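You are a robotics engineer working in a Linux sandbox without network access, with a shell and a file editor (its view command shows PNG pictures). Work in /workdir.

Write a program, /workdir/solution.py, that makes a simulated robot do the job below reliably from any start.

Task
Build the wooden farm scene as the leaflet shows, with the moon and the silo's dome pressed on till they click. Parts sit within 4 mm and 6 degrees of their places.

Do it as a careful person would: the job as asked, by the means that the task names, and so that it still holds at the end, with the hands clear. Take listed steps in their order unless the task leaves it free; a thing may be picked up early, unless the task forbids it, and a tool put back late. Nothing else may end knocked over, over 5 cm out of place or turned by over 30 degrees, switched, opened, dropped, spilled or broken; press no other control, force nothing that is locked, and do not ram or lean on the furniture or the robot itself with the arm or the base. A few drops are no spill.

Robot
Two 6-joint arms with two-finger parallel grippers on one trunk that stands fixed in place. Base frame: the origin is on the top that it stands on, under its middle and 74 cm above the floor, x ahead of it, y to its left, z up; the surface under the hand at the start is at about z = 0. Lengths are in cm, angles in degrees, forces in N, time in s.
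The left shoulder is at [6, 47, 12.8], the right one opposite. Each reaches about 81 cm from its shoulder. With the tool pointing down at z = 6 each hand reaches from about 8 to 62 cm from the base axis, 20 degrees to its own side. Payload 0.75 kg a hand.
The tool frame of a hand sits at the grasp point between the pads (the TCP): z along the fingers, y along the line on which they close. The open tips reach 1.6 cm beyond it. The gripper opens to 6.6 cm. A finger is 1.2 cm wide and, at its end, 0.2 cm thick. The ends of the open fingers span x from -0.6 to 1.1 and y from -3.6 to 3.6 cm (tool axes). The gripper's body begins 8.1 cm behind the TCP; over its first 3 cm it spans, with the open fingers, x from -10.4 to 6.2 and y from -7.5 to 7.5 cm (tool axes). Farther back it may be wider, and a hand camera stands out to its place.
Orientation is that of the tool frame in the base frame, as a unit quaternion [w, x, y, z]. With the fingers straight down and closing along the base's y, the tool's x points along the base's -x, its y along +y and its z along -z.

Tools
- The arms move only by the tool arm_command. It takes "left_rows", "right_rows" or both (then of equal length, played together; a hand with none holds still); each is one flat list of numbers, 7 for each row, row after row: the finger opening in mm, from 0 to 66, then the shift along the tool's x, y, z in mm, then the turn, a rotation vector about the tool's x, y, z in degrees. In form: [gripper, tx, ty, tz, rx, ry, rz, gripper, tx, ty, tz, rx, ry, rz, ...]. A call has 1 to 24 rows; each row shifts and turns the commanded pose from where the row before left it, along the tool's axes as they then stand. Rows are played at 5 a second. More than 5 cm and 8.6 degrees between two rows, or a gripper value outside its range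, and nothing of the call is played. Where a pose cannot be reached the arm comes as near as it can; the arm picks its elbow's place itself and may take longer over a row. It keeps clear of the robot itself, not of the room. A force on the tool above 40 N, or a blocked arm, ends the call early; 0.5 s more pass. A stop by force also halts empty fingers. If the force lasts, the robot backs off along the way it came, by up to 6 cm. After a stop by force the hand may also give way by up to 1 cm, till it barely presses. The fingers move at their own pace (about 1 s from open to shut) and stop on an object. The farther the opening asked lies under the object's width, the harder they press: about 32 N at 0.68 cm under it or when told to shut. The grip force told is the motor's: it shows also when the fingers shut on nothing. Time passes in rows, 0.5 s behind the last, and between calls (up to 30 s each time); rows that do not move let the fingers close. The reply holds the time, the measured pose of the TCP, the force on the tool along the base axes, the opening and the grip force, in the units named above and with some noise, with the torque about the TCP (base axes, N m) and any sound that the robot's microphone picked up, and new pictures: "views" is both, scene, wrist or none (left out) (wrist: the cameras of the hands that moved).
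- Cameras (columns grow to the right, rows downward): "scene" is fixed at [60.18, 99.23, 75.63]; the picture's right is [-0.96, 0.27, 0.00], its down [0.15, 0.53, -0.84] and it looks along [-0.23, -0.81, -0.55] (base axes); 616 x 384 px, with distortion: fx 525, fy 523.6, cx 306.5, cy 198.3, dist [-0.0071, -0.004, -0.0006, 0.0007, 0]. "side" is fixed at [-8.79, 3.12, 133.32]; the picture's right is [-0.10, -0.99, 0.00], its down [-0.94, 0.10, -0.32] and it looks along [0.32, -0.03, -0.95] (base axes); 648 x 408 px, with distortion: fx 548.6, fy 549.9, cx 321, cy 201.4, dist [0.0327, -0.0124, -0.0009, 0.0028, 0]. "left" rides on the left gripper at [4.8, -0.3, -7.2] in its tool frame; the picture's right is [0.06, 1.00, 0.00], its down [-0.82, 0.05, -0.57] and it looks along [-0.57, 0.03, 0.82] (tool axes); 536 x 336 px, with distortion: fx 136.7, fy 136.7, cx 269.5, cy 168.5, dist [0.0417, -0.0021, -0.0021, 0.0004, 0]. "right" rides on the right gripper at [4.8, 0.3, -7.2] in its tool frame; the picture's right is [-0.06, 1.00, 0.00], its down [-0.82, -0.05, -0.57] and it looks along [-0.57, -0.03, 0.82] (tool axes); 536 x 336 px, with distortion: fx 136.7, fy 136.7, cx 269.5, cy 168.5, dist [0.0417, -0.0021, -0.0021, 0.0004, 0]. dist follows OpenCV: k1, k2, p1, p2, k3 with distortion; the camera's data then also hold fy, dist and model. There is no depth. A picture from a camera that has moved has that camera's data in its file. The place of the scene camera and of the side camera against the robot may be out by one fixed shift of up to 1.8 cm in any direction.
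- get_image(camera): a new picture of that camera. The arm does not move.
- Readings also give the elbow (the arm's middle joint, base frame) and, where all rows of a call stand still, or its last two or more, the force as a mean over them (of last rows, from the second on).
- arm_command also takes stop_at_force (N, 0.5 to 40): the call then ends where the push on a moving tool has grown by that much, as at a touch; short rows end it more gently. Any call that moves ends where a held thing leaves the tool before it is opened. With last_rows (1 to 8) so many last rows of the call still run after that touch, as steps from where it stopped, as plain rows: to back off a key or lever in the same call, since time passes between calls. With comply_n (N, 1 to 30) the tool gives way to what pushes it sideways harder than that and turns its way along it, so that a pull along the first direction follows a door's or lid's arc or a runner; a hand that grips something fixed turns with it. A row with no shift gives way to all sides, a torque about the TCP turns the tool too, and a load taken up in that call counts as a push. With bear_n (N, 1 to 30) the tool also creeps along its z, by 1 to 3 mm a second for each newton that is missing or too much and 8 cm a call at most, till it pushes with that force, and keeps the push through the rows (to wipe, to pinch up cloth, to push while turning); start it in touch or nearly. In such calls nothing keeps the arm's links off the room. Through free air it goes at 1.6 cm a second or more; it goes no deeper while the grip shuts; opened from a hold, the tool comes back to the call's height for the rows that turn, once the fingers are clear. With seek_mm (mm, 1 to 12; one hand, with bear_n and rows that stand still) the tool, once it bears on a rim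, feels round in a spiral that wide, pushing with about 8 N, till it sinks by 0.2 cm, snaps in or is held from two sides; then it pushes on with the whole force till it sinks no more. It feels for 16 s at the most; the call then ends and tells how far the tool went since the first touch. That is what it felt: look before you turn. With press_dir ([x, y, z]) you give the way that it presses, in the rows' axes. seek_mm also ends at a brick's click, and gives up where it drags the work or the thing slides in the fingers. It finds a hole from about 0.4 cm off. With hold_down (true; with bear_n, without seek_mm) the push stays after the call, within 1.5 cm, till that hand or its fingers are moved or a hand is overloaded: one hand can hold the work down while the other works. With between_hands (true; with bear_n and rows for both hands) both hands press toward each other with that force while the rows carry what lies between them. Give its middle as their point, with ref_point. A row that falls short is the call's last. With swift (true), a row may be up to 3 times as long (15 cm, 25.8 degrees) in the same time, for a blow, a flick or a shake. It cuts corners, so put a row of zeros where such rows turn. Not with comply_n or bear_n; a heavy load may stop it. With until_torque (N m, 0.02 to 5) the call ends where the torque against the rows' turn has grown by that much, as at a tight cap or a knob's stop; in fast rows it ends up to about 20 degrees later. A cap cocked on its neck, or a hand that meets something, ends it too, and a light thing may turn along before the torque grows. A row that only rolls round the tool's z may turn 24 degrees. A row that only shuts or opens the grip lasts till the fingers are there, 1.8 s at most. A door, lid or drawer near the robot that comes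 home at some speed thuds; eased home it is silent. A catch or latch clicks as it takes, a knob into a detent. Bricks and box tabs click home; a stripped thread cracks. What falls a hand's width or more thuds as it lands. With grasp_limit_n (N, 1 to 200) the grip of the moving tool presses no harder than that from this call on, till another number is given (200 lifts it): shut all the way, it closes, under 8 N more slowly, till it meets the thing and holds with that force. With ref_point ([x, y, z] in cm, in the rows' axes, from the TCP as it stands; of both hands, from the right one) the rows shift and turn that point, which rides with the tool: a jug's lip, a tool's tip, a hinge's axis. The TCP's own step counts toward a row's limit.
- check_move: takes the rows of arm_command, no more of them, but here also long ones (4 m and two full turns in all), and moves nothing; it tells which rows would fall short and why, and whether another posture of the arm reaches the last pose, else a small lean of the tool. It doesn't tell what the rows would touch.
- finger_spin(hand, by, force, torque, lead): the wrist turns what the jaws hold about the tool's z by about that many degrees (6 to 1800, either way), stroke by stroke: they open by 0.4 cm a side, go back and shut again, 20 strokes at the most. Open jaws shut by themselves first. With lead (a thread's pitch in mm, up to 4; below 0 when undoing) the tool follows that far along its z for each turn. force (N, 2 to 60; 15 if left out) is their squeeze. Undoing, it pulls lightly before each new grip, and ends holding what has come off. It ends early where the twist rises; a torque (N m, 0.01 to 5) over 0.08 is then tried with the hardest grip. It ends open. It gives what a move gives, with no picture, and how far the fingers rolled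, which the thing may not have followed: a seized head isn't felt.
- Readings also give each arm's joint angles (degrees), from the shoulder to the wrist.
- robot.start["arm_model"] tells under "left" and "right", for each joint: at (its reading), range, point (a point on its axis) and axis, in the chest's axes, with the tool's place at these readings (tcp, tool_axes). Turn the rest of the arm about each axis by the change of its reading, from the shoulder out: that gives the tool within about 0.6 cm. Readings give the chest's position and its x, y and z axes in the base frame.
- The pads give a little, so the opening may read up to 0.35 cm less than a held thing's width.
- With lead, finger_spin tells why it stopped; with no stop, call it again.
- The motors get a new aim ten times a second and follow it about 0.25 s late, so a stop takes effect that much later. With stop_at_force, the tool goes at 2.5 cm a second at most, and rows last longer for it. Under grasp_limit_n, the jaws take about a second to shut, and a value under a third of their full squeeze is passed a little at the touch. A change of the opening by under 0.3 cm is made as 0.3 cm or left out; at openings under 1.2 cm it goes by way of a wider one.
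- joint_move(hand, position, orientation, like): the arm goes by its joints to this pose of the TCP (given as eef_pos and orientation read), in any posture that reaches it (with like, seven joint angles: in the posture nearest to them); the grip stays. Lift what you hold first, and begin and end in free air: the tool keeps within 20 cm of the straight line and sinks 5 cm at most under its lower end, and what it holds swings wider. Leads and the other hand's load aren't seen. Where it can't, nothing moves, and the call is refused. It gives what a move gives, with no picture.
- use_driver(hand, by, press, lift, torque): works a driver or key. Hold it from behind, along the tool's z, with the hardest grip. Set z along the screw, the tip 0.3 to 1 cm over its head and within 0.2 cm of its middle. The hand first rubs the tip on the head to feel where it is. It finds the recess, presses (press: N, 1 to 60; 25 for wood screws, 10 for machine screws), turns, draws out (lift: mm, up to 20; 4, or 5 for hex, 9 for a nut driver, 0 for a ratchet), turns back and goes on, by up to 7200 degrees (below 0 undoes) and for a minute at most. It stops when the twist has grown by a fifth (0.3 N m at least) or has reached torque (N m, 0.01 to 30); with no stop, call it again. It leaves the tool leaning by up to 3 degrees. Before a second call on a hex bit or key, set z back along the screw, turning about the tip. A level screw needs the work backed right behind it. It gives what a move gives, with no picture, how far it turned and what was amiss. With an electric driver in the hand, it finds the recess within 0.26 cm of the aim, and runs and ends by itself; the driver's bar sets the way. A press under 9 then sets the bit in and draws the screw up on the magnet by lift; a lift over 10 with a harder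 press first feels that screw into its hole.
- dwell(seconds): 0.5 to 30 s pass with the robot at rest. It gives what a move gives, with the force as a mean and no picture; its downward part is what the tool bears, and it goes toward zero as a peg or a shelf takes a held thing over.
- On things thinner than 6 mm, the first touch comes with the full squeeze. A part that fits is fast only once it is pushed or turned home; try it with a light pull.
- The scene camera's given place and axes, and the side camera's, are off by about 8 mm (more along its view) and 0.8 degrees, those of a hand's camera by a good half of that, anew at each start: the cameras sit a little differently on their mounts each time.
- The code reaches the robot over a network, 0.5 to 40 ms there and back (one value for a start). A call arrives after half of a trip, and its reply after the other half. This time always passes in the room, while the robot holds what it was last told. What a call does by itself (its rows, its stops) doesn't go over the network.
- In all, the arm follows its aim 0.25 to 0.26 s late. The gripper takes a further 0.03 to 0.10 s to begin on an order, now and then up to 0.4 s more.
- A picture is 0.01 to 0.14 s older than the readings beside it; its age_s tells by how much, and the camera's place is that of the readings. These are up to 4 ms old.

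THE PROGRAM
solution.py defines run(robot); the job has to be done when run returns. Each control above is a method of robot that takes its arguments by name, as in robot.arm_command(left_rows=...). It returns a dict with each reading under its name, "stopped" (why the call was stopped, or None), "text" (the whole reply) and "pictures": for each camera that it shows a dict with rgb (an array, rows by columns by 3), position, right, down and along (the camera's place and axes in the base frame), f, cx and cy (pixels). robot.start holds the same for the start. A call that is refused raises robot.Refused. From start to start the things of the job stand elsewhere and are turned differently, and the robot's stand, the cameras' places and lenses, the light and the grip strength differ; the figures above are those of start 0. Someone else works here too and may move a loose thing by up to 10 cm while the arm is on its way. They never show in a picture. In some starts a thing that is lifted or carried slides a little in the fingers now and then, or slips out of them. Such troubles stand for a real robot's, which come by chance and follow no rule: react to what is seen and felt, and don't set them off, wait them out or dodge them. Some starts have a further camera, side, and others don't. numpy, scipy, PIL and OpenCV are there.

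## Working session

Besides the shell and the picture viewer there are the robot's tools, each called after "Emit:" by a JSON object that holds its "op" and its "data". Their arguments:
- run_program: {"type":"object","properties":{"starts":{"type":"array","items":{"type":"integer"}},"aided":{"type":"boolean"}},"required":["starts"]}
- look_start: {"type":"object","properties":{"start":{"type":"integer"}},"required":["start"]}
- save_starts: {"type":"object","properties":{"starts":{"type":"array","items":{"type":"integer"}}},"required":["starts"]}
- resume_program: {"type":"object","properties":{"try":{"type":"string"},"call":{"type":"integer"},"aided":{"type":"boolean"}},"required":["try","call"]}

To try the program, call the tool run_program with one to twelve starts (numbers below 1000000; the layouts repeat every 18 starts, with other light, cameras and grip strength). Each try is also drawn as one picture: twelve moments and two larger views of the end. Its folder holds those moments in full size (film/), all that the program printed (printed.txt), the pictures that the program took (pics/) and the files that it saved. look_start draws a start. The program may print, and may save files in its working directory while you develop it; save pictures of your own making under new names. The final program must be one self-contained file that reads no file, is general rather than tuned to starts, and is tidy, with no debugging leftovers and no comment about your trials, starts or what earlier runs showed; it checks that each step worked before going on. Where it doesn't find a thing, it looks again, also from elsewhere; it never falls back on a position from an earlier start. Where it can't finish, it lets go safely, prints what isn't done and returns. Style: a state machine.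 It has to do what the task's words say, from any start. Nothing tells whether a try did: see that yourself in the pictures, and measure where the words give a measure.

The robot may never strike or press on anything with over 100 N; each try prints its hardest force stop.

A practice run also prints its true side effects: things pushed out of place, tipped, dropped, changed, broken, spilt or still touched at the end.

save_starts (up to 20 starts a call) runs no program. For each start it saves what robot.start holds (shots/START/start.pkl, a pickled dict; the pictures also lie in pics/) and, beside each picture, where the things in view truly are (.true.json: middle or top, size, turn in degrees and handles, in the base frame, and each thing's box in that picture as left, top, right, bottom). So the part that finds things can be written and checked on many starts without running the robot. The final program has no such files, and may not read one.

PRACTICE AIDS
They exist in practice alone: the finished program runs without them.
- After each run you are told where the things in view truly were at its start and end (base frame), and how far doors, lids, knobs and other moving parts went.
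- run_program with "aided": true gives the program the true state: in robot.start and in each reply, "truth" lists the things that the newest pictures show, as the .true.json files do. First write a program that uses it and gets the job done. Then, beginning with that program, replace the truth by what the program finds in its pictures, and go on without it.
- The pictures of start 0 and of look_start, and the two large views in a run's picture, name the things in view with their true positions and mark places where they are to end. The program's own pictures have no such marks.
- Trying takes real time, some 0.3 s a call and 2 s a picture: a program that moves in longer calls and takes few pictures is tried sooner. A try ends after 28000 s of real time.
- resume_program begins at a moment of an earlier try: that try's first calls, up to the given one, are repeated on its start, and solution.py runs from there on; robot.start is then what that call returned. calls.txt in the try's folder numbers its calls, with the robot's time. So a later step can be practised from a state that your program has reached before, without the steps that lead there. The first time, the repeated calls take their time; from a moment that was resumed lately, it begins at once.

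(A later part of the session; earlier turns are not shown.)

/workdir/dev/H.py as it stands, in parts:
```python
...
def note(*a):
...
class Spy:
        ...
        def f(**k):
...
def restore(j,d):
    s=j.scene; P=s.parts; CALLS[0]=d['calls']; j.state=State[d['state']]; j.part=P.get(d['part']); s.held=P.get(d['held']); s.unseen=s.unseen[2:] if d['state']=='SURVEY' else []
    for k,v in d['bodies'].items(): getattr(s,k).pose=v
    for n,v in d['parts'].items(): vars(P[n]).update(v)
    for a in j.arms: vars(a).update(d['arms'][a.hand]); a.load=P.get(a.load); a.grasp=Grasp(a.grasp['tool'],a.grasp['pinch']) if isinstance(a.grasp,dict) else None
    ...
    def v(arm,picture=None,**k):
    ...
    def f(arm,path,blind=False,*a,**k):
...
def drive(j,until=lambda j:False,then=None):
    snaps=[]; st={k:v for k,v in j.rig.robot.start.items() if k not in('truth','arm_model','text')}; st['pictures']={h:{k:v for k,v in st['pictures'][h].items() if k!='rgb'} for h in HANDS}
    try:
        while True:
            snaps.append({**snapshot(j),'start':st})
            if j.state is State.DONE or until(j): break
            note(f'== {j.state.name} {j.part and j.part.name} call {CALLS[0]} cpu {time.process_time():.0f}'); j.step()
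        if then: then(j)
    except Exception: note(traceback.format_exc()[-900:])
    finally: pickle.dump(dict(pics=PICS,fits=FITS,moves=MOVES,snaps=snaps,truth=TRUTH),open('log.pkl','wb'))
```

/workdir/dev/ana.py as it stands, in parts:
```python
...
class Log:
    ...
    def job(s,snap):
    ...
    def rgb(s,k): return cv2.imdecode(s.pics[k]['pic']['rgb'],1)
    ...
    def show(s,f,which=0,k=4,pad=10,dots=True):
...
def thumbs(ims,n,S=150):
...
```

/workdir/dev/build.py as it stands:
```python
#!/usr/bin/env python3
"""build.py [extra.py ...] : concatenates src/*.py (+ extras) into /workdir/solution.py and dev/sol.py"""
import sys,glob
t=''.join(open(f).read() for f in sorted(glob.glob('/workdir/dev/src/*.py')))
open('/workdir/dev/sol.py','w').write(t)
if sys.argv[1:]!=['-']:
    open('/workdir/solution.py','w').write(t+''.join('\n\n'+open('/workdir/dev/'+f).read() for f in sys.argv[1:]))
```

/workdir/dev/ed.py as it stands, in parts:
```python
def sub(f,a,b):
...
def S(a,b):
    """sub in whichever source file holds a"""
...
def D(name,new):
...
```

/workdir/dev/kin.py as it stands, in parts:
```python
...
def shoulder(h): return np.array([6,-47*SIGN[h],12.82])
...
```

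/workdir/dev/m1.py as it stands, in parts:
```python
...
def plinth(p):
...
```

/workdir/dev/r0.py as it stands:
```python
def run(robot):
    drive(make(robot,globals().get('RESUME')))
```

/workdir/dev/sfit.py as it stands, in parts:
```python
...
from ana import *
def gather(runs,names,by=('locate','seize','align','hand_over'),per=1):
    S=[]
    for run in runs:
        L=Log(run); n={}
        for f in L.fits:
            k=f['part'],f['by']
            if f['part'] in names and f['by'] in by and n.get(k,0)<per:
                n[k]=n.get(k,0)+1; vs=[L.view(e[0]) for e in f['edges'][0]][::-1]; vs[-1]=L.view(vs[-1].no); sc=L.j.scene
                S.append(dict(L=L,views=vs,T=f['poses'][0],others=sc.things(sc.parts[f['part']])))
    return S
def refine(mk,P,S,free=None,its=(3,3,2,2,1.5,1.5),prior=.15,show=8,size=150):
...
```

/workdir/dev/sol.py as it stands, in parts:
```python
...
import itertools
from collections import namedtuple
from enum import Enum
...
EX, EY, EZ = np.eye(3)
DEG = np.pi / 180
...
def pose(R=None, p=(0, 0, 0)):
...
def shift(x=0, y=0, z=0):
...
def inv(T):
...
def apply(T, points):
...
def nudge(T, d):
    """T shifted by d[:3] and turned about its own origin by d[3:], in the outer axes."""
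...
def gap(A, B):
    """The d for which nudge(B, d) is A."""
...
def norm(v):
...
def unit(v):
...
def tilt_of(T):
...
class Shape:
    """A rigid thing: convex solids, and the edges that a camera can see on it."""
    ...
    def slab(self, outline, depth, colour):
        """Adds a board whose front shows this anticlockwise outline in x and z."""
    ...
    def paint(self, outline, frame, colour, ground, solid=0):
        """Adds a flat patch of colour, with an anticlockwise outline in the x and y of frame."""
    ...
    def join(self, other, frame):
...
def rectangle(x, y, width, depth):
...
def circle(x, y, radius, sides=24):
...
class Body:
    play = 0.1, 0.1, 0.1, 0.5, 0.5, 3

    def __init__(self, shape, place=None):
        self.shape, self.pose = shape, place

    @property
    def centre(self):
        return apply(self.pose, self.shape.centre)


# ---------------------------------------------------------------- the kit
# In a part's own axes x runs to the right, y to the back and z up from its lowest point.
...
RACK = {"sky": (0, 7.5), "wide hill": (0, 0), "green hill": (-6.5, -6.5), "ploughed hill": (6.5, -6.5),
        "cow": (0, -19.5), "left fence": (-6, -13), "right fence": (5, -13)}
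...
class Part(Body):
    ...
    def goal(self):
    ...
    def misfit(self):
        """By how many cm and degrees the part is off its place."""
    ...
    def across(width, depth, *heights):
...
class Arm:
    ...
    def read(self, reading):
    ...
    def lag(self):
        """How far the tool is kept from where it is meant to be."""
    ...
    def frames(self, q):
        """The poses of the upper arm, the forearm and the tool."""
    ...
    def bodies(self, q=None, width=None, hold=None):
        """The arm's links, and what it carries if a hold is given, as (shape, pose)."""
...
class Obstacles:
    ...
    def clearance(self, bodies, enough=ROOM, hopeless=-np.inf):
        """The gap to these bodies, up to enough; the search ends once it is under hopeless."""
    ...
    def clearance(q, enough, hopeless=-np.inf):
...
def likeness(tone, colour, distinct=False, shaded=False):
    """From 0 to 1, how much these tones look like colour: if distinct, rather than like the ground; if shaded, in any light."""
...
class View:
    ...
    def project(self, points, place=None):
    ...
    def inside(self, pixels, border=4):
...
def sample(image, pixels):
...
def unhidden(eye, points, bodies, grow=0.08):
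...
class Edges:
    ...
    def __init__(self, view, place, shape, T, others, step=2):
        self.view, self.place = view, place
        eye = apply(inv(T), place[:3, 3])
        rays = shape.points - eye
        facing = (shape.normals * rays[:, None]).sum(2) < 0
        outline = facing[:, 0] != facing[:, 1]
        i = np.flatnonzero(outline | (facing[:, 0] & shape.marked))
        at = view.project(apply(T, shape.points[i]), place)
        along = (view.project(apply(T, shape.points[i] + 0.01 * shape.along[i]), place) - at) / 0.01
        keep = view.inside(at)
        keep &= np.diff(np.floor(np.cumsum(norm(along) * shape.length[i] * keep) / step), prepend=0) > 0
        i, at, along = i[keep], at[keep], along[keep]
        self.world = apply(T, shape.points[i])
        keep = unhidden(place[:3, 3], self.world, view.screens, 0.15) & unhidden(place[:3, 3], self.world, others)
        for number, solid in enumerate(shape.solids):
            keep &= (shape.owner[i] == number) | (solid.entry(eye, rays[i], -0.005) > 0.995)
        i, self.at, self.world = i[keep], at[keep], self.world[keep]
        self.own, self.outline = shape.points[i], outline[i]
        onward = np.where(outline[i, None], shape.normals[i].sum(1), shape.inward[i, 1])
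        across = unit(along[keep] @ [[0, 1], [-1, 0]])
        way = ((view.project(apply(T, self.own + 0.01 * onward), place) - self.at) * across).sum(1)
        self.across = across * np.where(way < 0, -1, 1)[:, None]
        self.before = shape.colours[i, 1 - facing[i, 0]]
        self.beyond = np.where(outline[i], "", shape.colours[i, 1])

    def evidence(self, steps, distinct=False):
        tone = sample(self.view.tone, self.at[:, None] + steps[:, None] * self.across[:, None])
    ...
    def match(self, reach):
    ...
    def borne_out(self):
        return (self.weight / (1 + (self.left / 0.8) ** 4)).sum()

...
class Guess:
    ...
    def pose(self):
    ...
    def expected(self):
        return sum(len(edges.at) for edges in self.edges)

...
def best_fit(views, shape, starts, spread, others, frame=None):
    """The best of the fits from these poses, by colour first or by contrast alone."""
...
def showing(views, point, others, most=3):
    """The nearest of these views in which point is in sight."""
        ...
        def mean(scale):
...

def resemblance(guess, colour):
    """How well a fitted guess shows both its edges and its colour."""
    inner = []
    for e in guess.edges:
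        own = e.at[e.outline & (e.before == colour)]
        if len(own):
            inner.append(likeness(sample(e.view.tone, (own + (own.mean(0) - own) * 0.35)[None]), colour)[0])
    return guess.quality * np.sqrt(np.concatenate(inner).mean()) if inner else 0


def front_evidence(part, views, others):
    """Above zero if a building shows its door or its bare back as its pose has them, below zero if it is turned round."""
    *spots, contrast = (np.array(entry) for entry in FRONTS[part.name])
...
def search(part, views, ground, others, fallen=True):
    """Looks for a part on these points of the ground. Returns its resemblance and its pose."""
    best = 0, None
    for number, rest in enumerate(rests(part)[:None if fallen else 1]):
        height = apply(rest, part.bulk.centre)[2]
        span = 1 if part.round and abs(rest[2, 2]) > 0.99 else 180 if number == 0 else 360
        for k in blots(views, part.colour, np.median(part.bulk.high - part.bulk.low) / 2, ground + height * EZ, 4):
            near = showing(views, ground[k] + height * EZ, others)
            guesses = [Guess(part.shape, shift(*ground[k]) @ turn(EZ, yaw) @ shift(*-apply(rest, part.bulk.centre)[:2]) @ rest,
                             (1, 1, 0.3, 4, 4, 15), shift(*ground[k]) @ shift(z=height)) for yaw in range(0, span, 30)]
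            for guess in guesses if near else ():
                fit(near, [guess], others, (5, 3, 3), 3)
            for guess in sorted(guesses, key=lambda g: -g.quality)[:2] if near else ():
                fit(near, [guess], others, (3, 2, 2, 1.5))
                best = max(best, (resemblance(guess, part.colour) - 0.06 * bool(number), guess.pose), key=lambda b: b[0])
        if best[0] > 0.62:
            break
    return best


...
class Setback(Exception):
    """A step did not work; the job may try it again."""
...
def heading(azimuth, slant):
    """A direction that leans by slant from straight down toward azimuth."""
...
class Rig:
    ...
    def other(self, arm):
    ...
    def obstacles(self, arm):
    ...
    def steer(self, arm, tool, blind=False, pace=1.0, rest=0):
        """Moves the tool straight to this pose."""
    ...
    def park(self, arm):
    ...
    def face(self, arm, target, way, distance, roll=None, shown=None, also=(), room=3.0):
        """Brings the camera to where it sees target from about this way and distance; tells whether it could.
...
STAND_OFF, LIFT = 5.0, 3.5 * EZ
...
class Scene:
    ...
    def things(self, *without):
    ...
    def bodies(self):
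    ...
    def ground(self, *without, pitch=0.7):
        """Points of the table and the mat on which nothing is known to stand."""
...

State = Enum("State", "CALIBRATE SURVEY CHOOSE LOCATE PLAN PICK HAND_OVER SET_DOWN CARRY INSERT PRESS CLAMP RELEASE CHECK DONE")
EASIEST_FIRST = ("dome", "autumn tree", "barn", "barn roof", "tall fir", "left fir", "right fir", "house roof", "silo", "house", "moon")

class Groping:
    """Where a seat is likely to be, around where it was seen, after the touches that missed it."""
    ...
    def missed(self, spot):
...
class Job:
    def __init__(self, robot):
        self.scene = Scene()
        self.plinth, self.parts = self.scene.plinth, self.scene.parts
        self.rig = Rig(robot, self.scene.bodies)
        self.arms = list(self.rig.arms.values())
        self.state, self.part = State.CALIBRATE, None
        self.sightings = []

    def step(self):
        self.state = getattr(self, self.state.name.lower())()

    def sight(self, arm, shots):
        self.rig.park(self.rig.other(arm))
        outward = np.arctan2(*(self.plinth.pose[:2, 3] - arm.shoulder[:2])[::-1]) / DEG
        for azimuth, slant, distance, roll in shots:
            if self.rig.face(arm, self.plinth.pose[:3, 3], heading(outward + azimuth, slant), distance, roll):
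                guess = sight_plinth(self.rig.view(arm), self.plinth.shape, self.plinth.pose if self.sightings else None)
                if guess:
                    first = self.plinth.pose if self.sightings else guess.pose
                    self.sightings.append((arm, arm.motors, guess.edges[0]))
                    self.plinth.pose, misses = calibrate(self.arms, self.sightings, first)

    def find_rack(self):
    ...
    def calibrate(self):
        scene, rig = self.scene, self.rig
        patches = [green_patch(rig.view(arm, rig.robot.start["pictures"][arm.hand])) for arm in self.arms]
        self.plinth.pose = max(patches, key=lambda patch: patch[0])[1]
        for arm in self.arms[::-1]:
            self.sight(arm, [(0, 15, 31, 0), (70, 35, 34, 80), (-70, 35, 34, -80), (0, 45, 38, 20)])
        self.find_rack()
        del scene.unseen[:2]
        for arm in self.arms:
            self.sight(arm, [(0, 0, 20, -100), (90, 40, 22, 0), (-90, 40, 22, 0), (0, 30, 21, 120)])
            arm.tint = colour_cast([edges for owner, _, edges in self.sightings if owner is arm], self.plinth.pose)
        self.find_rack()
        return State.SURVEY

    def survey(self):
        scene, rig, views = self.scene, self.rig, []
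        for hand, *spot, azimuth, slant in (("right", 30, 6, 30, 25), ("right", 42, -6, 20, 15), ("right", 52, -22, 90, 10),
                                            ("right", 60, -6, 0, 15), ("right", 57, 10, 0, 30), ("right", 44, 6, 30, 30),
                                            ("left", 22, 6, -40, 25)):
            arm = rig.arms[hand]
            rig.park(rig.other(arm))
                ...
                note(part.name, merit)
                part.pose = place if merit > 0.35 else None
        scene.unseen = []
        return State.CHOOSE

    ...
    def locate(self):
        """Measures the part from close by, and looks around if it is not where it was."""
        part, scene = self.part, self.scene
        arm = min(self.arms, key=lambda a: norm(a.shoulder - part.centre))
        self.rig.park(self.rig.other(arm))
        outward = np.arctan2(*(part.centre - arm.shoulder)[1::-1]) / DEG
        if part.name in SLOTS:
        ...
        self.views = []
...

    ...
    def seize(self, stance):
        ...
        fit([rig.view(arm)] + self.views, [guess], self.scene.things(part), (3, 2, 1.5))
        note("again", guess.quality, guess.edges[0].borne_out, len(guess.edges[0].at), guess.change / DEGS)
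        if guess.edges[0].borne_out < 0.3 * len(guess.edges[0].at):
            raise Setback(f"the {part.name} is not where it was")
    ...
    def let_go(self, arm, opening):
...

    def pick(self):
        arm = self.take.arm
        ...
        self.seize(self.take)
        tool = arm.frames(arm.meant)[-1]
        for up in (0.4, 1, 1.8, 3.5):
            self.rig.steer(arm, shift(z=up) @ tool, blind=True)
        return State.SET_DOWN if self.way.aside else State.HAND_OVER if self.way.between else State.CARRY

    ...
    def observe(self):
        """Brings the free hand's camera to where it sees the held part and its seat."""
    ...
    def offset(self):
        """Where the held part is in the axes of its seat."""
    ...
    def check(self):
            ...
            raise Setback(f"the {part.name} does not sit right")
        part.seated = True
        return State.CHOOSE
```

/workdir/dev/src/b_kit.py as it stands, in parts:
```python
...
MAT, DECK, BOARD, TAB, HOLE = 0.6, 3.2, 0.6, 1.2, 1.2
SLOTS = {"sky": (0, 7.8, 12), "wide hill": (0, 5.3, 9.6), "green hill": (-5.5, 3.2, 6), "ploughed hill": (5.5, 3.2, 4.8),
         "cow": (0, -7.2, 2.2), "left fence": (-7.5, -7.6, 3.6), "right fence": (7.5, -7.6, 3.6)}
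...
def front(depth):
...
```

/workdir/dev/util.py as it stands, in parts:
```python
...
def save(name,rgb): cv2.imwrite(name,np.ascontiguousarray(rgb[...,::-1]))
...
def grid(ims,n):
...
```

View /tmp/a.png

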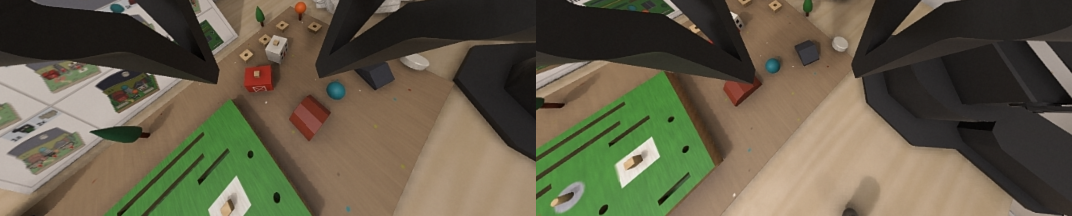

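```bash
cd /workdir/dev && python3 - <<'EOF'
from ed import *
S('RELEASE CHECK DONE','RELEASE CHECK RECOVER GIVE_UP DONE')
D('step','''
    def step(self):
        try:
            self.state = getattr(self, self.state.name.lower())()
        except (Setback, self.rig.robot.Refused) as setback:
            note("SETBACK", self.state.name, self.part and self.part.name, setback)
            self.trouble = setback if self.state is not State.RECOVER else self.trouble
            self.setbacks[self.part] += 1
            self.state = State.RECOVER if self.setbacks[self.part] <= PATIENCE else State.GIVE_UP
''')
S('EASIEST_FIRST = ','PATIENCE = 3\nEASIEST_FIRST = ')
S('import namedtuple','import Counter, namedtuple')
S('''        self.sightings = []
''','''        self.sightings, self.setbacks, self.trouble = [], Counter(), None
''')
D('survey','''
    def sweep(self, points, most):
        """Views that show each of these points twice, as far as so many views can."""
        rig, views, others = self.rig, [], self.scene.things()
        wanted, near = np.full(len(points), 2.0), norm(points[:, None] - points) < 11
        for _ in range(most):
            cluster = near[(near @ wanted ** 2).argmax()]
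            if (wanted[cluster] ** 2).sum() < 10:
                break
            spot = np.average(points[cluster], 0, wanted[cluster] ** 2)
            arm = min(self.arms, key=lambda a: norm(a.shoulder - spot))
            rig.park(rig.other(arm))
            way = heading(self.outward(arm, spot) + 50 * (-1) ** len(views), 20)
            if rig.face(arm, spot, way, 26, shown=lambda eye: np.average(unhidden(eye, points[cluster], others), 0, wanted[cluster])):
                view = rig.view(arm)
                eye = view.pose[:3, 3]
                wanted -= view.inside(view.project(points), 20) * unhidden(eye, points, view.screens + others, 0.3) * (norm(points - eye) < 38)
                views.append(view)
            wanted = np.maximum(wanted - 0.3 * cluster, 0)
        return views

    def survey(self):
        """Looks for the parts that have no known pose: first where they are likely to be, then all over the table."""
        scene, views = self.scene, []
        points = scene.ground(pitch=3) + 1.5 * EZ
        likely = norm((points - self.last_seen)[:, :2]) < 16 if self.part else apply(inv(scene.rack.pose), points)[:, 0] > 14
        for region in (likely, ~likely, likely):
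            views += self.sweep(points[region], 14)
            scene.unseen = []
            for part in (self.parts[name] for name in (*EASIEST_FIRST, *RACK)):
                if part.pose is None:
                    merit, place = search(part, views, scene.ground(), scene.things())
                    note("found", part.name, merit, len(views), *([] if place is None else [place[:3, 3], round(tilt_of(place))]))
                    part.pose = place if merit > 0.4 else None
            if all(part.pose is not None for part in self.due):
                return State.CHOOSE
        raise Setback("a part is not found")

    @staticmethod
    def outward(arm, point):
        return np.arctan2(*(point - arm.shoulder)[1::-1]) / DEG
''')
S('outward = np.arctan2(*(self.plinth.pose[:2, 3] - arm.shoulder[:2])[::-1]) / DEG','outward = self.outward(arm, self.plinth.centre)')
S('outward = np.arctan2(*(part.centre - arm.shoulder)[1::-1]) / DEG','outward = self.outward(arm, part.centre)')
S('''        part.pose = place if merit > 0.35 else None
        raise''','''        self.last_seen, part.pose = part.centre, place if merit > 0.4 else None
        raise''')
S('''        part, scene = self.part, self.scene
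        arm = min(''','''        part, scene = self.part, self.scene
        if part.pose is None:
            return State.SURVEY
        arm = min(''')
D('resemblance','''
def resemblance(guess, colour):
    """How well a fitted guess shows its edges, and its colour within them but not beyond."""
    tones = []
    for e in guess.edges:
        own = e.outline & (e.before == colour)
        if own.any():
            at = e.at[own]
            tones.append(sample(e.view.tone, np.array([at + (at.mean(0) - at) * 0.35, at + 3 * e.across[own]])))
    within, beyond = likeness(np.hstack(tones), colour).mean(1) if tones else (0, 0)
    return guess.quality * np.sqrt(within * (1 - beyond ** 2))
''')
S('''        part.seated = True
        return State.CHOOSE
''','''        part.seated = True
        return State.CHOOSE

    def recover(self):
        """Backs the hands out after a step that did not work, and takes the job up again."""
        rig, part = self.rig, self.part
        for arm in self.arms:
            if arm.load and not arm.holding:
                arm.load, self.last_seen = None, part.centre
        holders = [arm for arm in self.arms if arm.load]
        if self.scene.held and not holders:
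            self.scene.held = None
        for arm in sorted(self.arms, key=lambda a: a in holders):
            if rig.obstacles(arm).clearance(arm.bodies(hold=arm.carried)) < 1:
                if arm in holders and (len(holders) == 1 or arm is self.put.arm):
                    self.lift(arm, 2.5 * (part.goal[:3, 2] if part.misfit[0] < 3 else EZ))
                else:
                    self.let_go(arm, max(arm.width + 0.6, self.take.opening if part else 0))
        if not holders:
            return State.LOCATE if part else State.SURVEY if self.calibrated else State.CALIBRATE
        return State.SET_DOWN if self.way.aside else State.CARRY if self.put.arm.load else State.HAND_OVER

    def give_up(self):
        print(f"Stopped because {self.trouble}. Not done: {', '.join(part.name for part in self.due)}.")
        return State.DONE
''')
S('''        tool = arm.frames(arm.meant)[-1]
        for up in (0.4, 1, 1.8, 3.5):
            self.rig.steer(arm, shift(z=up) @ tool, blind=True)
''','''        self.lift(arm, LIFT)
''')
S('''    def pick(self):''','''    def lift(self, arm, way):
        tool = arm.frames(arm.meant)[-1]
        for share in (0.12, 0.3, 0.5, 1):
            self.rig.steer(arm, shift(*way * share) @ tool, blind=True)

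    def pick(self):''')
S('''    @property
    def carried(self):''','''    @property
    def holding(self):
        return abs(self.width - self.grasp.width + 0.1) < 0.35

    @property
    def carried(self):''')
S('''        self.find_rack()
        return State.SURVEY''','''        self.find_rack()
        self.calibrated = True
        return State.SURVEY''')
S('self.state, self.part = State.CALIBRATE, None','self.state, self.part, self.calibrated = State.CALIBRATE, None, False')
sub('H.py','''            if j.state is State.DONE or until(j): break
''','''            if j.state is State.DONE or until(j): break
            if j.state is State.GIVE_UP and j.part and not any(a.load for a in j.arms) and j.part.name!='sky':
                note('SKIP',j.part.name)
                for p in j.parts.values():
                    if p is j.part or p.carrier is j.part: p.seated=True; p.carrier=Body(None,p.carrier.pose if p.carrier.pose is not None else np.eye(4))
                j.state=State.CHOOSE
''')
sub('H.py',"s=j.scene; P=s.parts;","j.calibrated=True; s=j.scene; P=s.parts;")
open('b','w').write('''#!/usr/bin/env python3
import sys,glob,re
for d in sorted(glob.glob('/workdir/runs/%s*'%(sys.argv[1] if sys.argv[1:] else sorted(glob.glob('/workdir/runs/*'))[-1].split('/')[-1][:3]))):
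    o=[];h=0
    try: T=open(d+'/notes.txt').read().split('\\n')
    except OSError: continue
    for l in T:
        w=l.replace('[',' ').replace(']',' ').split()
        if not w: continue
        if w[0]=='==': part=' '.join(w[2:-4]); sh=''.join(x[0] for x in part.split())+part[-1]*('f' in part) if ' ' in part else part[:3]; call=w[-3]
        if w[0]=='found' and float(w[2 if w[2][0] in '0-' else 3])<.6: o.append('?'+' '.join(w[1:]))
        if w[0]=='plan': pl=w[1][0]+w[2][0]*(w[1]!=w[2]); o+=[sh+':aside']*(w[3]=='True')
        if w[0]=='hop': h+=1
        if w[0]=='CHECK': o.append(f'{sh}:{pl}{h}'+(f'({w[1]} {w[-2]} {w[-1]})' if float(w[1])<.45 or float(w[-2])>.2 or float(w[-1])>3 else '')); h=0
        if w[0] in('SETBACK','SKIP','STOPPED','NB'): o.append(f'<{call} '+' '.join(w[w[0]=='SETBACK':])[:70]+'>')
        if re.match(r'\\w*(Error|Exception)',l): o.append('!!'+l[:150])
    print(d.split('/')[-1],*o,'calls',call)
''')
EOF
chmod +x b; python3 build.py H.py r0.py; python3 -m pyflakes sol.py 2>/dev/null | grep -v "note\|DEGS"
```

```text
(no output)
```

Emit:
{"op": "run_program", "data": {"starts": [20,22], "aided": true}}

```text
start 20: the program ran to its end; ended at 1703 s after 1383 calls; force stops 0; side effects: farm cow is still touched; picture: runs/024_start20/film.png
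truly, at the start (base frame, cm): farm plinth middle [35.0, 3.0, 2.5], turned -90.0 degrees; night sky panel middle [51.6, 30.0, 8.4], turned -90.0 degrees; wide hill middle [44.5, 30.0, 5.3], turned -90.0 degrees; dark green hill middle [38.0, 36.5, 3.7], turned -90.0 degrees; ploughed hill middle [38.0, 23.5, 3.4], turned -90.0 degrees; picket fence middle [31.5, 36.0, 2.6], turned -90.0 degrees; picket fence middle [31.5, 25.0, 2.6], turned -90.0 degrees; wooden cow middle [25.0, 30.4, 3.0], turned -90.0 degrees; tall fir middle [48.5, -13.2, 5.0], turned -15.0 degrees; short fir middle [46.4, -24.4, 4.0], turned 150.0 degrees; short fir middle [45.9, -28.9, 4.0], turned 116.0 degrees; autumn tree middle [40.7, -30.9, 3.3], turned -13.0 degrees; wooden barn middle [36.3, -18.7, 2.8], turned 75.0 degrees; barn roof middle [16.2, -18.3, 1.5], turned -118.0 degrees; wooden house middle [40.0, -36.7, 3.0], turned 1.0 degrees; house roof middle [33.0, -25.5, 2.1], turned -90.0 degrees
truly, at the end (base frame, cm): farm plinth middle [35.0, 3.0, 2.5], turned -90.0 degrees; night sky panel middle [42.4, 3.0, 9.7], turned -90.0 degrees; wide hill middle [40.3, 3.0, 6.6], turned -90.0 degrees; dark green hill middle [38.2, 8.5, 5.0], turned -90.0 degrees; ploughed hill middle [38.2, -2.5, 4.7], turned -90.0 degrees; picket fence middle [31.5, 36.0, 2.6], turned -90.0 degrees; picket fence middle [31.5, 25.0, 2.6], turned -90.0 degrees; wooden cow middle [27.8, 3.4, 7.0], turned -90.0 degrees; tall fir middle [35.6, -7.0, 6.3], turned -14.0 degrees; short fir middle [30.4, 13.0, 5.3], turned -133.0 degrees; short fir middle [30.4, -7.0, 5.3], turned 140.0 degrees; autumn tree middle [31.4, 1.8, 4.5], turned -148.0 degrees; wooden barn middle [34.2, 9.2, 5.4], turned -90.0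 degrees; barn roof middle [34.3, 9.2, 8.3], turned -90.0 degrees; wooden house middle [33.6, -2.2, 5.6], turned -90.0 degrees; house roof middle [33.7, -2.1, 8.7], turned 90.0 degrees
Stopped because the cow is not seen in the hand. Not done: cow, left fence, right fence.

start 22: the program ran to its end; ended at 403 s after 204 calls; force stops 0; side effects: none; picture: runs/024_start22/film.png
truly, at the start (base frame, cm): farm plinth middle [30.0, -2.0, 2.5], turned -90.0 degrees; night sky panel middle [46.6, 25.0, 8.4], turned -90.0 degrees; wide hill middle [39.5, 25.0, 5.3], turned -90.0 degrees; dark green hill middle [33.0, 31.5, 3.7], turned -90.0 degrees; ploughed hill middle [33.0, 18.5, 3.4], turned -90.0 degrees; picket fence middle [26.5, 31.0, 2.6], turned -90.0 degrees; picket fence middle [26.5, 20.0, 2.6], turned -90.0 degrees; wooden cow middle [20.0, 25.4, 3.0], turned -90.0 degrees; tall fir middle [46.3, 0.8, 5.0], turned 27.0 degrees; short fir middle [32.3, -43.0, 3.4], turned 9.0 degrees; short fir middle [51.0, -31.5, 3.4], turned -61.0 degrees; autumn tree middle [43.9, -39.1, 3.3], turned 171.0 degrees; wooden barn middle [38.4, -20.2, 2.8], turned -132.0 degrees; barn roof middle [28.0, -22.0, 2.1], turned -90.0 degrees; wooden house middle [40.6, -27.4, 3.0], turned -70.0 degrees; house roof middle [24.8, -35.5, 2.1], turned -18.0 degrees
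truly, at the end (base frame, cm): farm plinth middle [30.0, -2.0, 2.5], turned -90.0 degrees; night sky panel middle [46.6, 25.0, 8.4], turned -90.0 degrees; wide hill middle [39.5, 25.0, 5.3], turned -90.0 degrees; dark green hill middle [33.0, 31.5, 3.7], turned -90.0 degrees; ploughed hill middle [33.0, 18.5, 3.4], turned -90.0 degrees; picket fence middle [26.5, 31.0, 2.6], turned -90.0 degrees; picket fence middle [26.5, 20.0, 2.6], turned -90.0 degrees; wooden cow middle [20.0, 25.4, 3.0], turned -90.0 degrees; tall fir middle [46.3, 0.8, 5.0], turned 27.0 degrees; short fir middle [32.3, -43.0, 3.4], turned 9.0 degrees; short fir middle [51.0, -31.5, 3.4], turned -61.0 degrees; autumn tree middle [43.9, -39.1, 3.3], turned 171.0 degrees; wooden barn middle [38.4, -20.2, 2.8], turned -132.0 degrees; barn roof middle [28.0, -22.0, 2.1], turned -90.0 degrees; wooden house middle [40.6, -27.4, 3.0], turned -70.0 degrees; house roof middle [24.8, -35.5, 2.1], turned -18.0 degrees
Stopped because the sky is not where it was. Not done: sky, moon, wide hill, ploughed hill, green hill, house, silo, barn, house roof, dome, barn roof, tall fir, left fir, right fir, autumn tree, cow, left fence, right fence.
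```

```bash
cd /workdir/dev && ./b
```

```text
024_start20 ?tall fir 0.35 8 46.13 -28.58 0.51 1 ?tall fir 0.48 13 48.62 -12.82 0.64 1 sky:l2 moo:r1(0.82 0.03 3.28) wh:l6 ph:lr2 gh:l1 hou:r7 sil:r1 bar:r2 hrf:r15 dom:r1(0.89 0.07 3.89) brf:l2 tfr:r3 lfr:r1 rfr:r1 at:r2(0.80 0.22 1.17) <1354 INSERT cow the cow is not seen in the hand> <1363 INSERT cow the cow is not seen in the hand> <1371 INSERT cow the cow is not seen in the hand> <1379 INSERT cow the cow is not seen in the hand> calls 1383
024_start22 ?tall fir 0.48 10 46.4 1.05 0.48 1 <96 LOCATE sky the sky is not where it was> <104 LOCATE sky the sky is not where it was> ?sky 0.14 4 45.46 18.18 0.58 4 ?sky 0.13 18 46.73 22.06 0.18 2 ?sky 0.15 21 47.07 25.18 0.48 2 <110 SURVEY sky a part is not found> ?sky 0.53 3 47.16 25.16 0.33 0 <198 LOCATE sky the sky is not where it was> calls 204
```

```bash
cd /workdir/dev && ./n 024_start20 | awk '/== LOCATE house roof/,/== LOCATE barn roof/' | grep -v "^== [CPIRH]" | grep -v "in hand" | cut -c1-110 | awk 'NR<12 || !/^measure/'; ./n 024_start20 | grep "located" | cut -c8-12 | tr -d '\n'; ./n 024_start20 | tail -3;  ./n 024_start22 | grep "located"
```

```text
== LOCATE house roof call 742 cpu 68
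located 0.83 [ 0.05 -0.02 -0.01 -0.29 -0.27 -0.17]
plan right right False 1.80 0.62 5.80 5.80
again 0.81 97.73 128 [-0.02 -0.02 0.01 -0.07 0. 0.03]
grip 3.51 33.30 [0.06 0.01 0.06 0.37 0.15 0.13]
measure 0.46 [ 0.02 -0.02 -0.01 0.14 -0.13 -0.24] 0.80 [-0.02 -0.06 0.06 -0.64 -0.19 0.02]
hop [ 0.1 0. -0.07] [-0.01 0.06 -0.14]
measure 0.49 [ 0.01 -0.03 -0.04 -0.11 0.18 -0.28] 0.82 [ 0. -0.03 -0.06 -0.42 -0.16 0.23]
hop [-0.04 -0.03 0.14] [-0.1 0.03 -0.05]
measure 0.51 [ 0. -0. -0.02 0.24 0.29 -0.66] 0.81 [-0.01 0. 0.02 -0.2 -0.19 -0.03]
hop [ 0.06 -0.01 0.06] [ 0. 0.01 -0.13]
hop [-0.08 0.04 0. ] [-0.08 0.04 -0.04]
hop [-0.02 0.1 0.19] [ 0.07 -0.01 -0.17]
hop [ 0.03 -0.06 0.05] [-0.07 -0.05 -0.05]
hop [-0.02 -0.04 0.08] [-0.05 -0.01 -0.09]
hop [ 0.07 0.05 -0.06] [-0.04 0.01 -0.12]
hop [-0.06 -0.15 0.11] [-0.12 -0.1 0.03]
hop [-0.12 -0.08 0.18] [-0.23 0.01 0.23]
hop [ 0.14 0.14 -0.01] [0.17 0.12 0.01]
hop [ 0.11 -0.12 0.02] [ 0.04 -0.07 -0.11]
hop [-0.12 0.08 -0.02] [-0.14 0.09 -0.03]
hop [-0.01 0.13 0.15] [ 0.01 0.14 -0.01]
hop [-0.03 -0.06 -0.24] [-0.04 0.07 -0.8 ]
CHECK 0.70 [0.03 0.01 0.07] 0.09 2.00
== LOCATE dome call 925 cpu 86
located 0.87 [-0.01 0.04 -0.07 -0.5 -0.78 -1.23]
plan right right False 3.76 9.00 5.10 5.10
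again 0.88 35.85 42 [ 0. -0.01 -0.02 0.1 -0.17 -0.08]
grip 2.75 33.00 [ 0.08 -0.14 0.06 -0.11 -0.08 -0.07]
hop [0.02 0.03 0.12] [-0.09 -0.04 -0.52]
press [-0.07 -0.03 0.17] [-0.04 -0.07 -0.89] [ 9.5 16.8 6.2]
press [-0.12 -0.06 0.15] [-0.06 -0.12 -1.12] [ 7.6 14.6 6. ]
press [-0.13 -0.06 0.08] [-0.06 -0.12 -1.3 ] [ 8.5 16.1 6.9]
press [-0.17 -0.06 0.07] [-0.09 -0.14 -1.53] [ 8.1 13.6 8.5]
press [-0.23 -0.06 0.06] [-0.14 -0.17 -1.78] [ 6.4 11.5 9.4]
press [-0.24 -0.07 0.05] [-0.14 -0.18 -2.02] [ 6.7 11.4 10.2]
press [-0.3 -0.09 0.06] [-0.16 -0.22 -2.28] [ 2.4 2.7 11.3]
press [-0.4 -0.13 0.03] [-0.22 -0.3 -2.49] [ 4.8 8.6 13.2]
press [-0.44 -0.14 0. ] [-0.24 -0.33 -2.71] [ 5.2 9.5 12.9]
press [-0.49 -0.19 -0.03] [-0.25 -0.39 -2.93] [ 4.8 8.4 14.3]
press [-0.51 -0.15 -0.12] [-0.29 -0.36 -3.08] [ 3.4 8.3 14.5]
CHECK 0.89 [ 0. -0.06 -0.07] 0.07 3.89
== LOCATE barn roof call 991 cpu 91
 0.60 0.58 0.83 0.89 0.82 0.71 0.77 0.85 0.83 0.87 0.75 0.81 0.86 0.88 0.85 0.53in hand 0.29 143 [-0.06 -0. -0.23 -0.19 1.81 0.05]
SETBACK INSERT cow the cow is not seen in the hand
== GIVE_UP cow call 1383 cpu 119
located 0.44 [ 0.05 -0.04 -0.11 -0.11 0.27 0.1 ]
located 0.31 [-0.07 -0.09 -0.07 0.29 0.05 0.08]
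located 0.31 [-0.08 -0.1 -0.04 0.52 0.04 0.09]
```

```bash
cd /workdir/dev && python3 - <<'EOF'
from ana import *
L=Log('024_start20'); ims=[]
for n in ('house roof','tall fir','autumn tree','cow'):
    F=[f for f in L.fits if f['part']==n]
    ims+=L.show([f for f in F if f['by']=='locate'][0])[:2]+L.show([f for f in F if f['by']=='seize'][0])[:1]+L.show([f for f in F if f['by']==('measure' if n!='cow' else 'find_in_hand')][1],pad=12)
save('/tmp/a.png',thumbs(ims,5,230))
EOF
```

```text
(no output)
```

View /tmp/a.png

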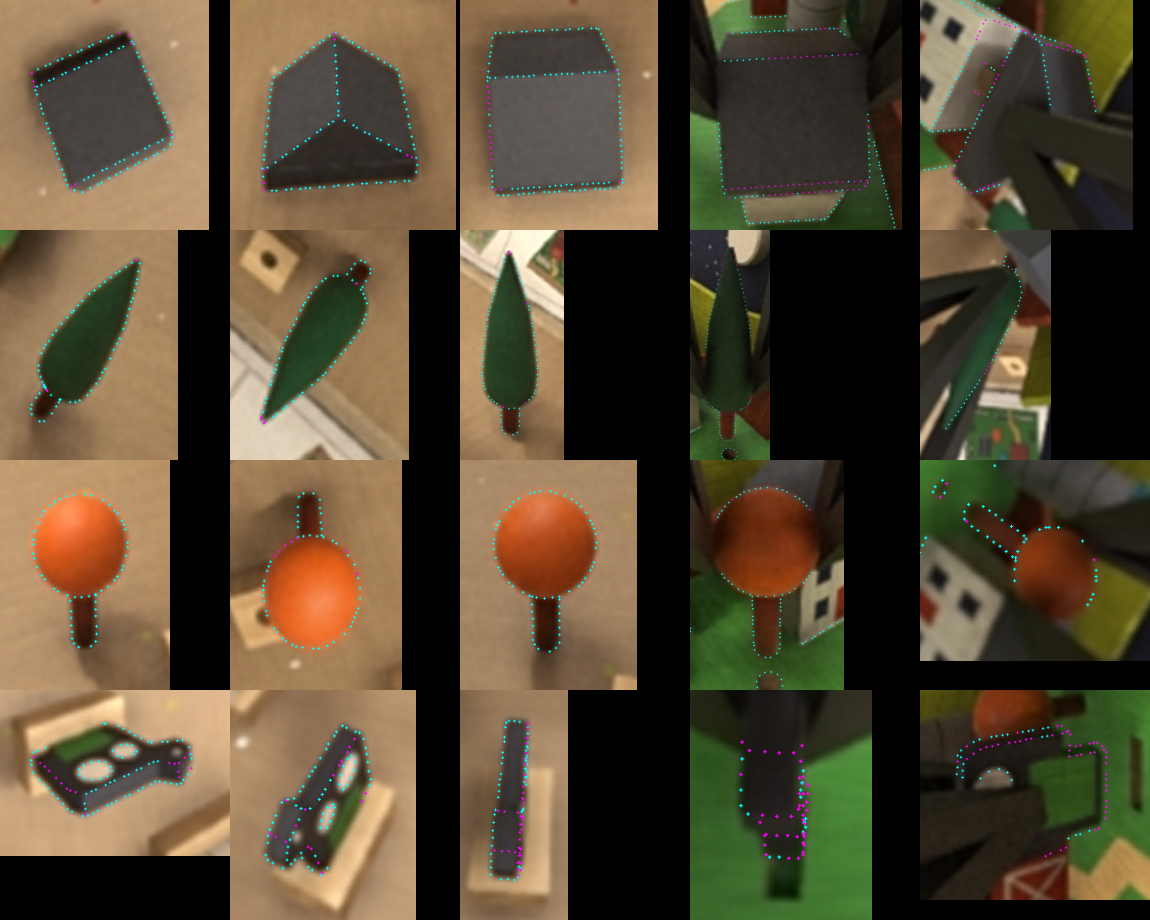

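```bash
cd /workdir/dev && python3 - <<'EOF'
from ana import *
L=Log('024_start22'); ims=[]
for f in [f for f in L.fits if f['by']=='locate'][:2]:
    V=[L.view(e[0]) for e in f['edges'][0]]; S=L.j.scene; p=S.parts['sky']
    g=best_fit(V,p.shape,[f['poses'][0]],(1,1,.2,3,3,10),S.things(p)); ims+=L.show(FITS[-1],k=2)
    for e in g.edges:
        at=e.at[e.outline]; t=sample(e.view.tone,(at+(at.mean(0)-at)*.35)[None])[0]; print(round(g.quality,2),len(e.at),np.median(t,0),t.std(0),likeness(t,'navy').mean())
K=[k for k,p in enumerate(L.pics) if p['snap']['state']=='SURVEY' and p['snap']['part'] is None]
V=[L.view(k) for k in K]; j=L.job(L.snaps[3]); S=j.scene; p=S.parts['tall fir']
print([v.pose[:3,3].round() for v in V])
g=best_fit(showing(V,p.centre,S.things(p)),p.shape,[p.pose],(1,1,.2,3,3,10),S.things(p)); ims+=L.show(FITS[-1]); print(g.quality,resemblance(g,'fir'))
L=Log('024_start20'); f=[f for f in L.fits if f['by']=='find_in_hand'][-1]; ims+=L.show(f,dots=False,k=6)[1:]
save('/tmp/a.png',thumbs(ims,4,280))
EOF
```

```text
0.43 209 [3.88 0.   0.29] [0.11 0.04 0.09] 0.952192495310205
0.43 235 [ 3.85 -0.    0.27] [0.08 0.02 0.03] 0.9984961890558978
0.5 184 [4.31 0.04 0.12] [0.12 0.02 0.09] 0.507925962001023
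0.5 229 [4.32 0.11 0.05] [0.14 0.03 0.08] 0.2789554910906044
[array([ 17., -30.,  27.]), array([ 53., -39.,  27.]), array([16., -6., 27.]), array([46.,  9., 26.]), array([ 45., -29.,  26.]), array([ 15., -36.,  26.]), array([ 6., 12., 27.]), array([  1., -35.,  27.]), array([ 46., -46.,  26.]), array([ 33., -22.,  27.])]
0.6652975697890802 0.4886064275422914
```

View /tmp/a.png

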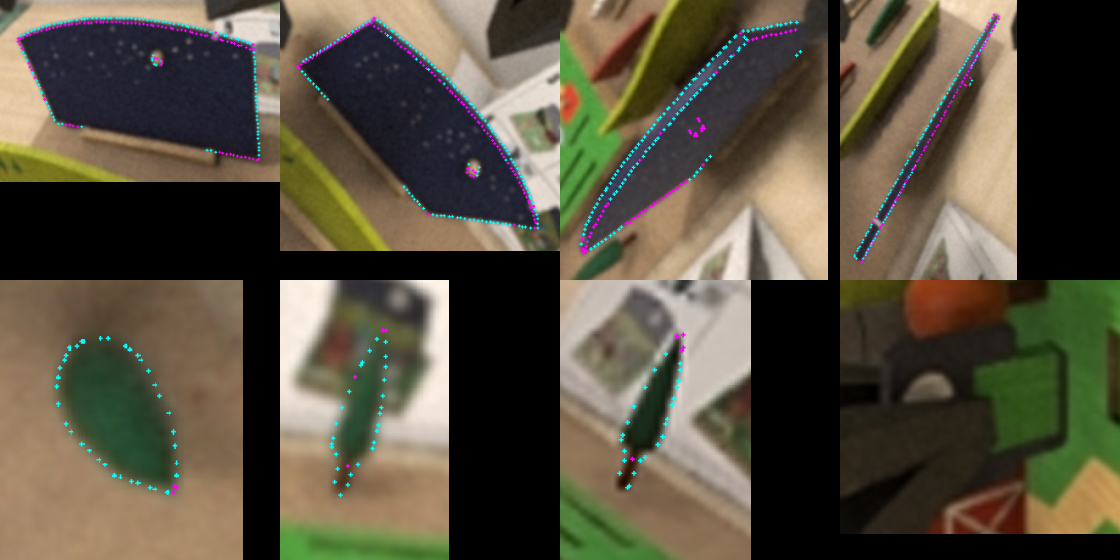

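```bash
cd /workdir/dev && python3 - <<'EOF'
from ed import *
S('''        self.beyond = np.where(outline[i], "", shape.colours[i, 1])
''','''        self.beyond = np.where(outline[i], "", shape.colours[i, 1])
        self.boldness = np.where(self.before == self.beyond, 0.25, 1)
''')
S('return (self.weight / (1 +','return (self.boldness * self.weight / (1 +')
S('return sum(len(edges.at) for edges in self.edges)','return sum(edges.boldness.sum() for edges in self.edges)')
S('0.3 * len(guess.edges[0].at):','0.3 * guess.edges[0].boldness.sum():')
S('guess.edges[0].borne_out, len(guess.edges[0].at)','guess.edges[0].borne_out, guess.edges[0].boldness.sum()')
S('else 180 if number == 0 else 360','else 180 if number == 0 and part.name not in SLOTS else 360')
S('within, beyond = likeness(np.hstack(tones), colour).mean(1) if tones else (0, 0)','within, beyond = likeness(np.hstack(tones), colour, shaded=True).mean(1) if tones else (0, 0)')
sub('sfit.py',"'align','hand_over')","'measure','hand_over','check')")
EOF
python3 build.py - && python3 - <<'EOF'
from sfit import *
def cow(gl,gr,gb,gt,l,r,rz,tx,t,nx,nz,bx,hx,hz,ix,iz,jx,jz):
    s=Shape().slab([(l,TAB),(r,TAB),(r,rz),(tx,t),(bx,t),(nx,nz)],BOARD,'black'); s.slab([(nx,nz),(bx,t),(hx,hz),(ix,iz),(jx,jz)],BOARD,'black')
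    for spot in ((-0.6, 3.06, 0.39), (0.7, 3.35, 0.5)): s.paint(circle(*spot, 12), front(BOARD), "white", "black")
    s.slab(rectangle(0,TAB/2,2.2,TAB),BOARD,'black')
    return s.paint([(gl,gb),(gr,gb),(gr,gt),(gl,gt)],front(BOARD+.05),'fir','black')
P=dict(gl=-.9,gr=1.05,gb=.05,gt=2.2,l=-1.35,r=1.8,rz=3.63,tx=1.57,t=4.14,nx=-1.5,nz=3.2,bx=-.97,hx=-1.37,hz=4.7,ix=-2.15,iz=4.43,jx=-2.5,jz=3.8)
S=gather(['024_start20'],['cow'],('locate','seize','find_in_hand'))
P,im=refine(cow,P,S,show=5,size=240); save('/tmp/a.png',im)
for s in S:
    for v in s['views']: print(sample(v.tone,v.project(apply(s['T'],[(0,-.3,1.7)]))[None])[0],end='')
EOF
```

```text
gl=-0.98(4) gr=1.13(2) gb=-0.00(4) gt=2.38(3) l=-1.36(3) r=1.76(2) rz=3.65(10) tx=1.59(3) t=4.13(2) nx=-1.48(4) nz=3.16(7) bx=-0.92(5) hx=-1.43(3) hz=4.72(4) ix=-2.33(6) iz=4.24(6) jx=-2.49(3) jz=3.70(6) [0.71 0.71 0.44]
[[ 4.32 -0.12 -0.69]][[ 4.23 -0.36 -0.8 ]][[ 4.34 -0.11 -0.68]][[ 4.23 -0.36 -0.8 ]][[ 4.74  0.13 -0.27]][[ 3.95 -0.34 -0.73]][[ 3.78  0.04 -0.26]]
```

View /tmp/a.png

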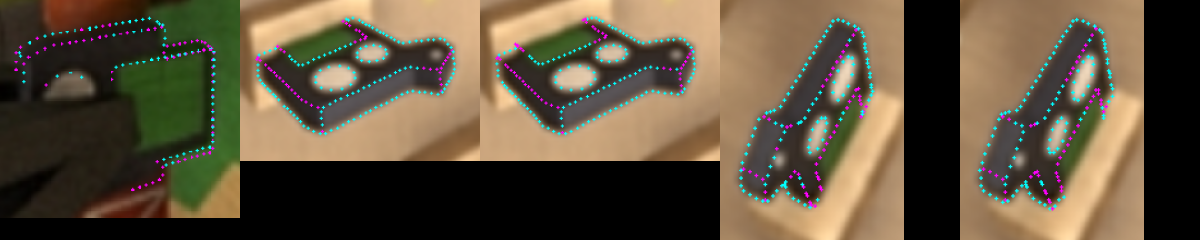

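```bash
cd /workdir/dev && cat >> ana.py <<'EOF'
def ortho(L,f,T=None,x=(-3,3),z=(-.5,5),y=-.3,k=50,which=0):
    """front view of the fitted part in each picture of fit f"""
    T=f['poses'][which] if T is None else T; X,Z=np.meshgrid(np.arange(*x,1/k),np.arange(z[1],z[0],-1/k)); ims=[]
    for no,*_ in f['edges'][which]:
        v=L.view(no)
        if unit(T[:3,3]-v.pose[:3,3])@T[:3,1]<.25: continue
        im=(255*(sample(L.rgb(no),v.project(apply(T,np.dstack([X,X*0+y,Z]))))/255)**.6).astype('u1')
        im[(abs(X-X.round())<.5/k)&(abs(Z*10-(Z*10).round())<5/k)|(abs(Z-Z.round())<.5/k)&(abs(X*10-(X*10).round())<5/k)]=(255,255,0); ims.append(im)
    return ims
EOF
python3 - <<'EOF'
from ana import *
L=Log('024_start20'); F=[f for f in L.fits if f['part']=='cow']
save('/tmp/a.png',grid(ortho(L,F[0])+ortho(L,F[-1]),3))
EOF
```

```text
(no output)
```

View /tmp/a.png

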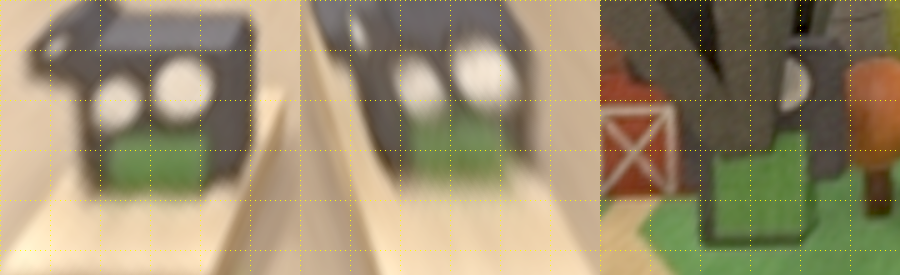

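```bash
cd /workdir/dev && python3 - <<'EOF'
from ed import *
D('cow_shape','''
def cow_shape():
    shape = Shape().slab([(-1.36, TAB), (1.77, TAB), (1.77, 3.65), (1.59, 4.13), (-0.93, 4.13), (-1.48, 3.17)], BOARD, "black")
    shape.slab([(-1.48, 3.17), (-0.93, 4.13), (-1.42, 4.7), (-2.25, 4.33), (-2.5, 3.72)], BOARD, "black")
    for spot in ((-0.62, 2.98, 0.43), (0.68, 3.25, 0.54)):
        shape.paint(circle(*spot, 12), front(BOARD), "white", "black")
    shape.paint(rectangle(0.1, 1.3, 1.9, 2.2), front(BOARD + 0.05), "moss", "black")
    return shape.slab(rectangle(0, TAB / 2, 2.2, TAB), BOARD, "black")
''')
S('''    "pine":''','''    "moss": ((4.15, -0.3, -0.74), (0.3, 0.12, 0.12)),
    "pine":''')
D('press','''
    def press(self):
        """Pushes the dome down, harder and harder and straight on, till it clicks."""
        part, rig, arm = self.part, self.rig, self.put.arm
        start = arm.tool
        while "snap" not in rig.heard:
            if arm.lag[2] < -9 or self.offset[2] < -0.7:
                raise Setback("the dome does not click")
            drift = gap(start, arm.tool)
            rig.steer(arm, nudge(arm.frames(arm.meant)[-1], 0.7 * drift * [1, 1, 0, 1, 1, 1] - [0, 0, 0.4, 0, 0, 0]), blind=True)
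            note("press", self.offset, arm.lag, arm.force)
        note("NB snap at", round(arm.lag[2], 1))
        return State.RELEASE
''')
S('''        self.observe()
        groping = Groping()
''','''        self.observe()
        groping, rig.heard = Groping(), ""
''')
S('''            groping.missed(spot[:2])
            rig.steer(arm, shift(*part''','''            groping.missed((spot + self.offset)[:2] / 2)
            rig.steer(arm, shift(*part''')
EOF
python3 build.py H.py r0.py
```

```text
(no output)
```

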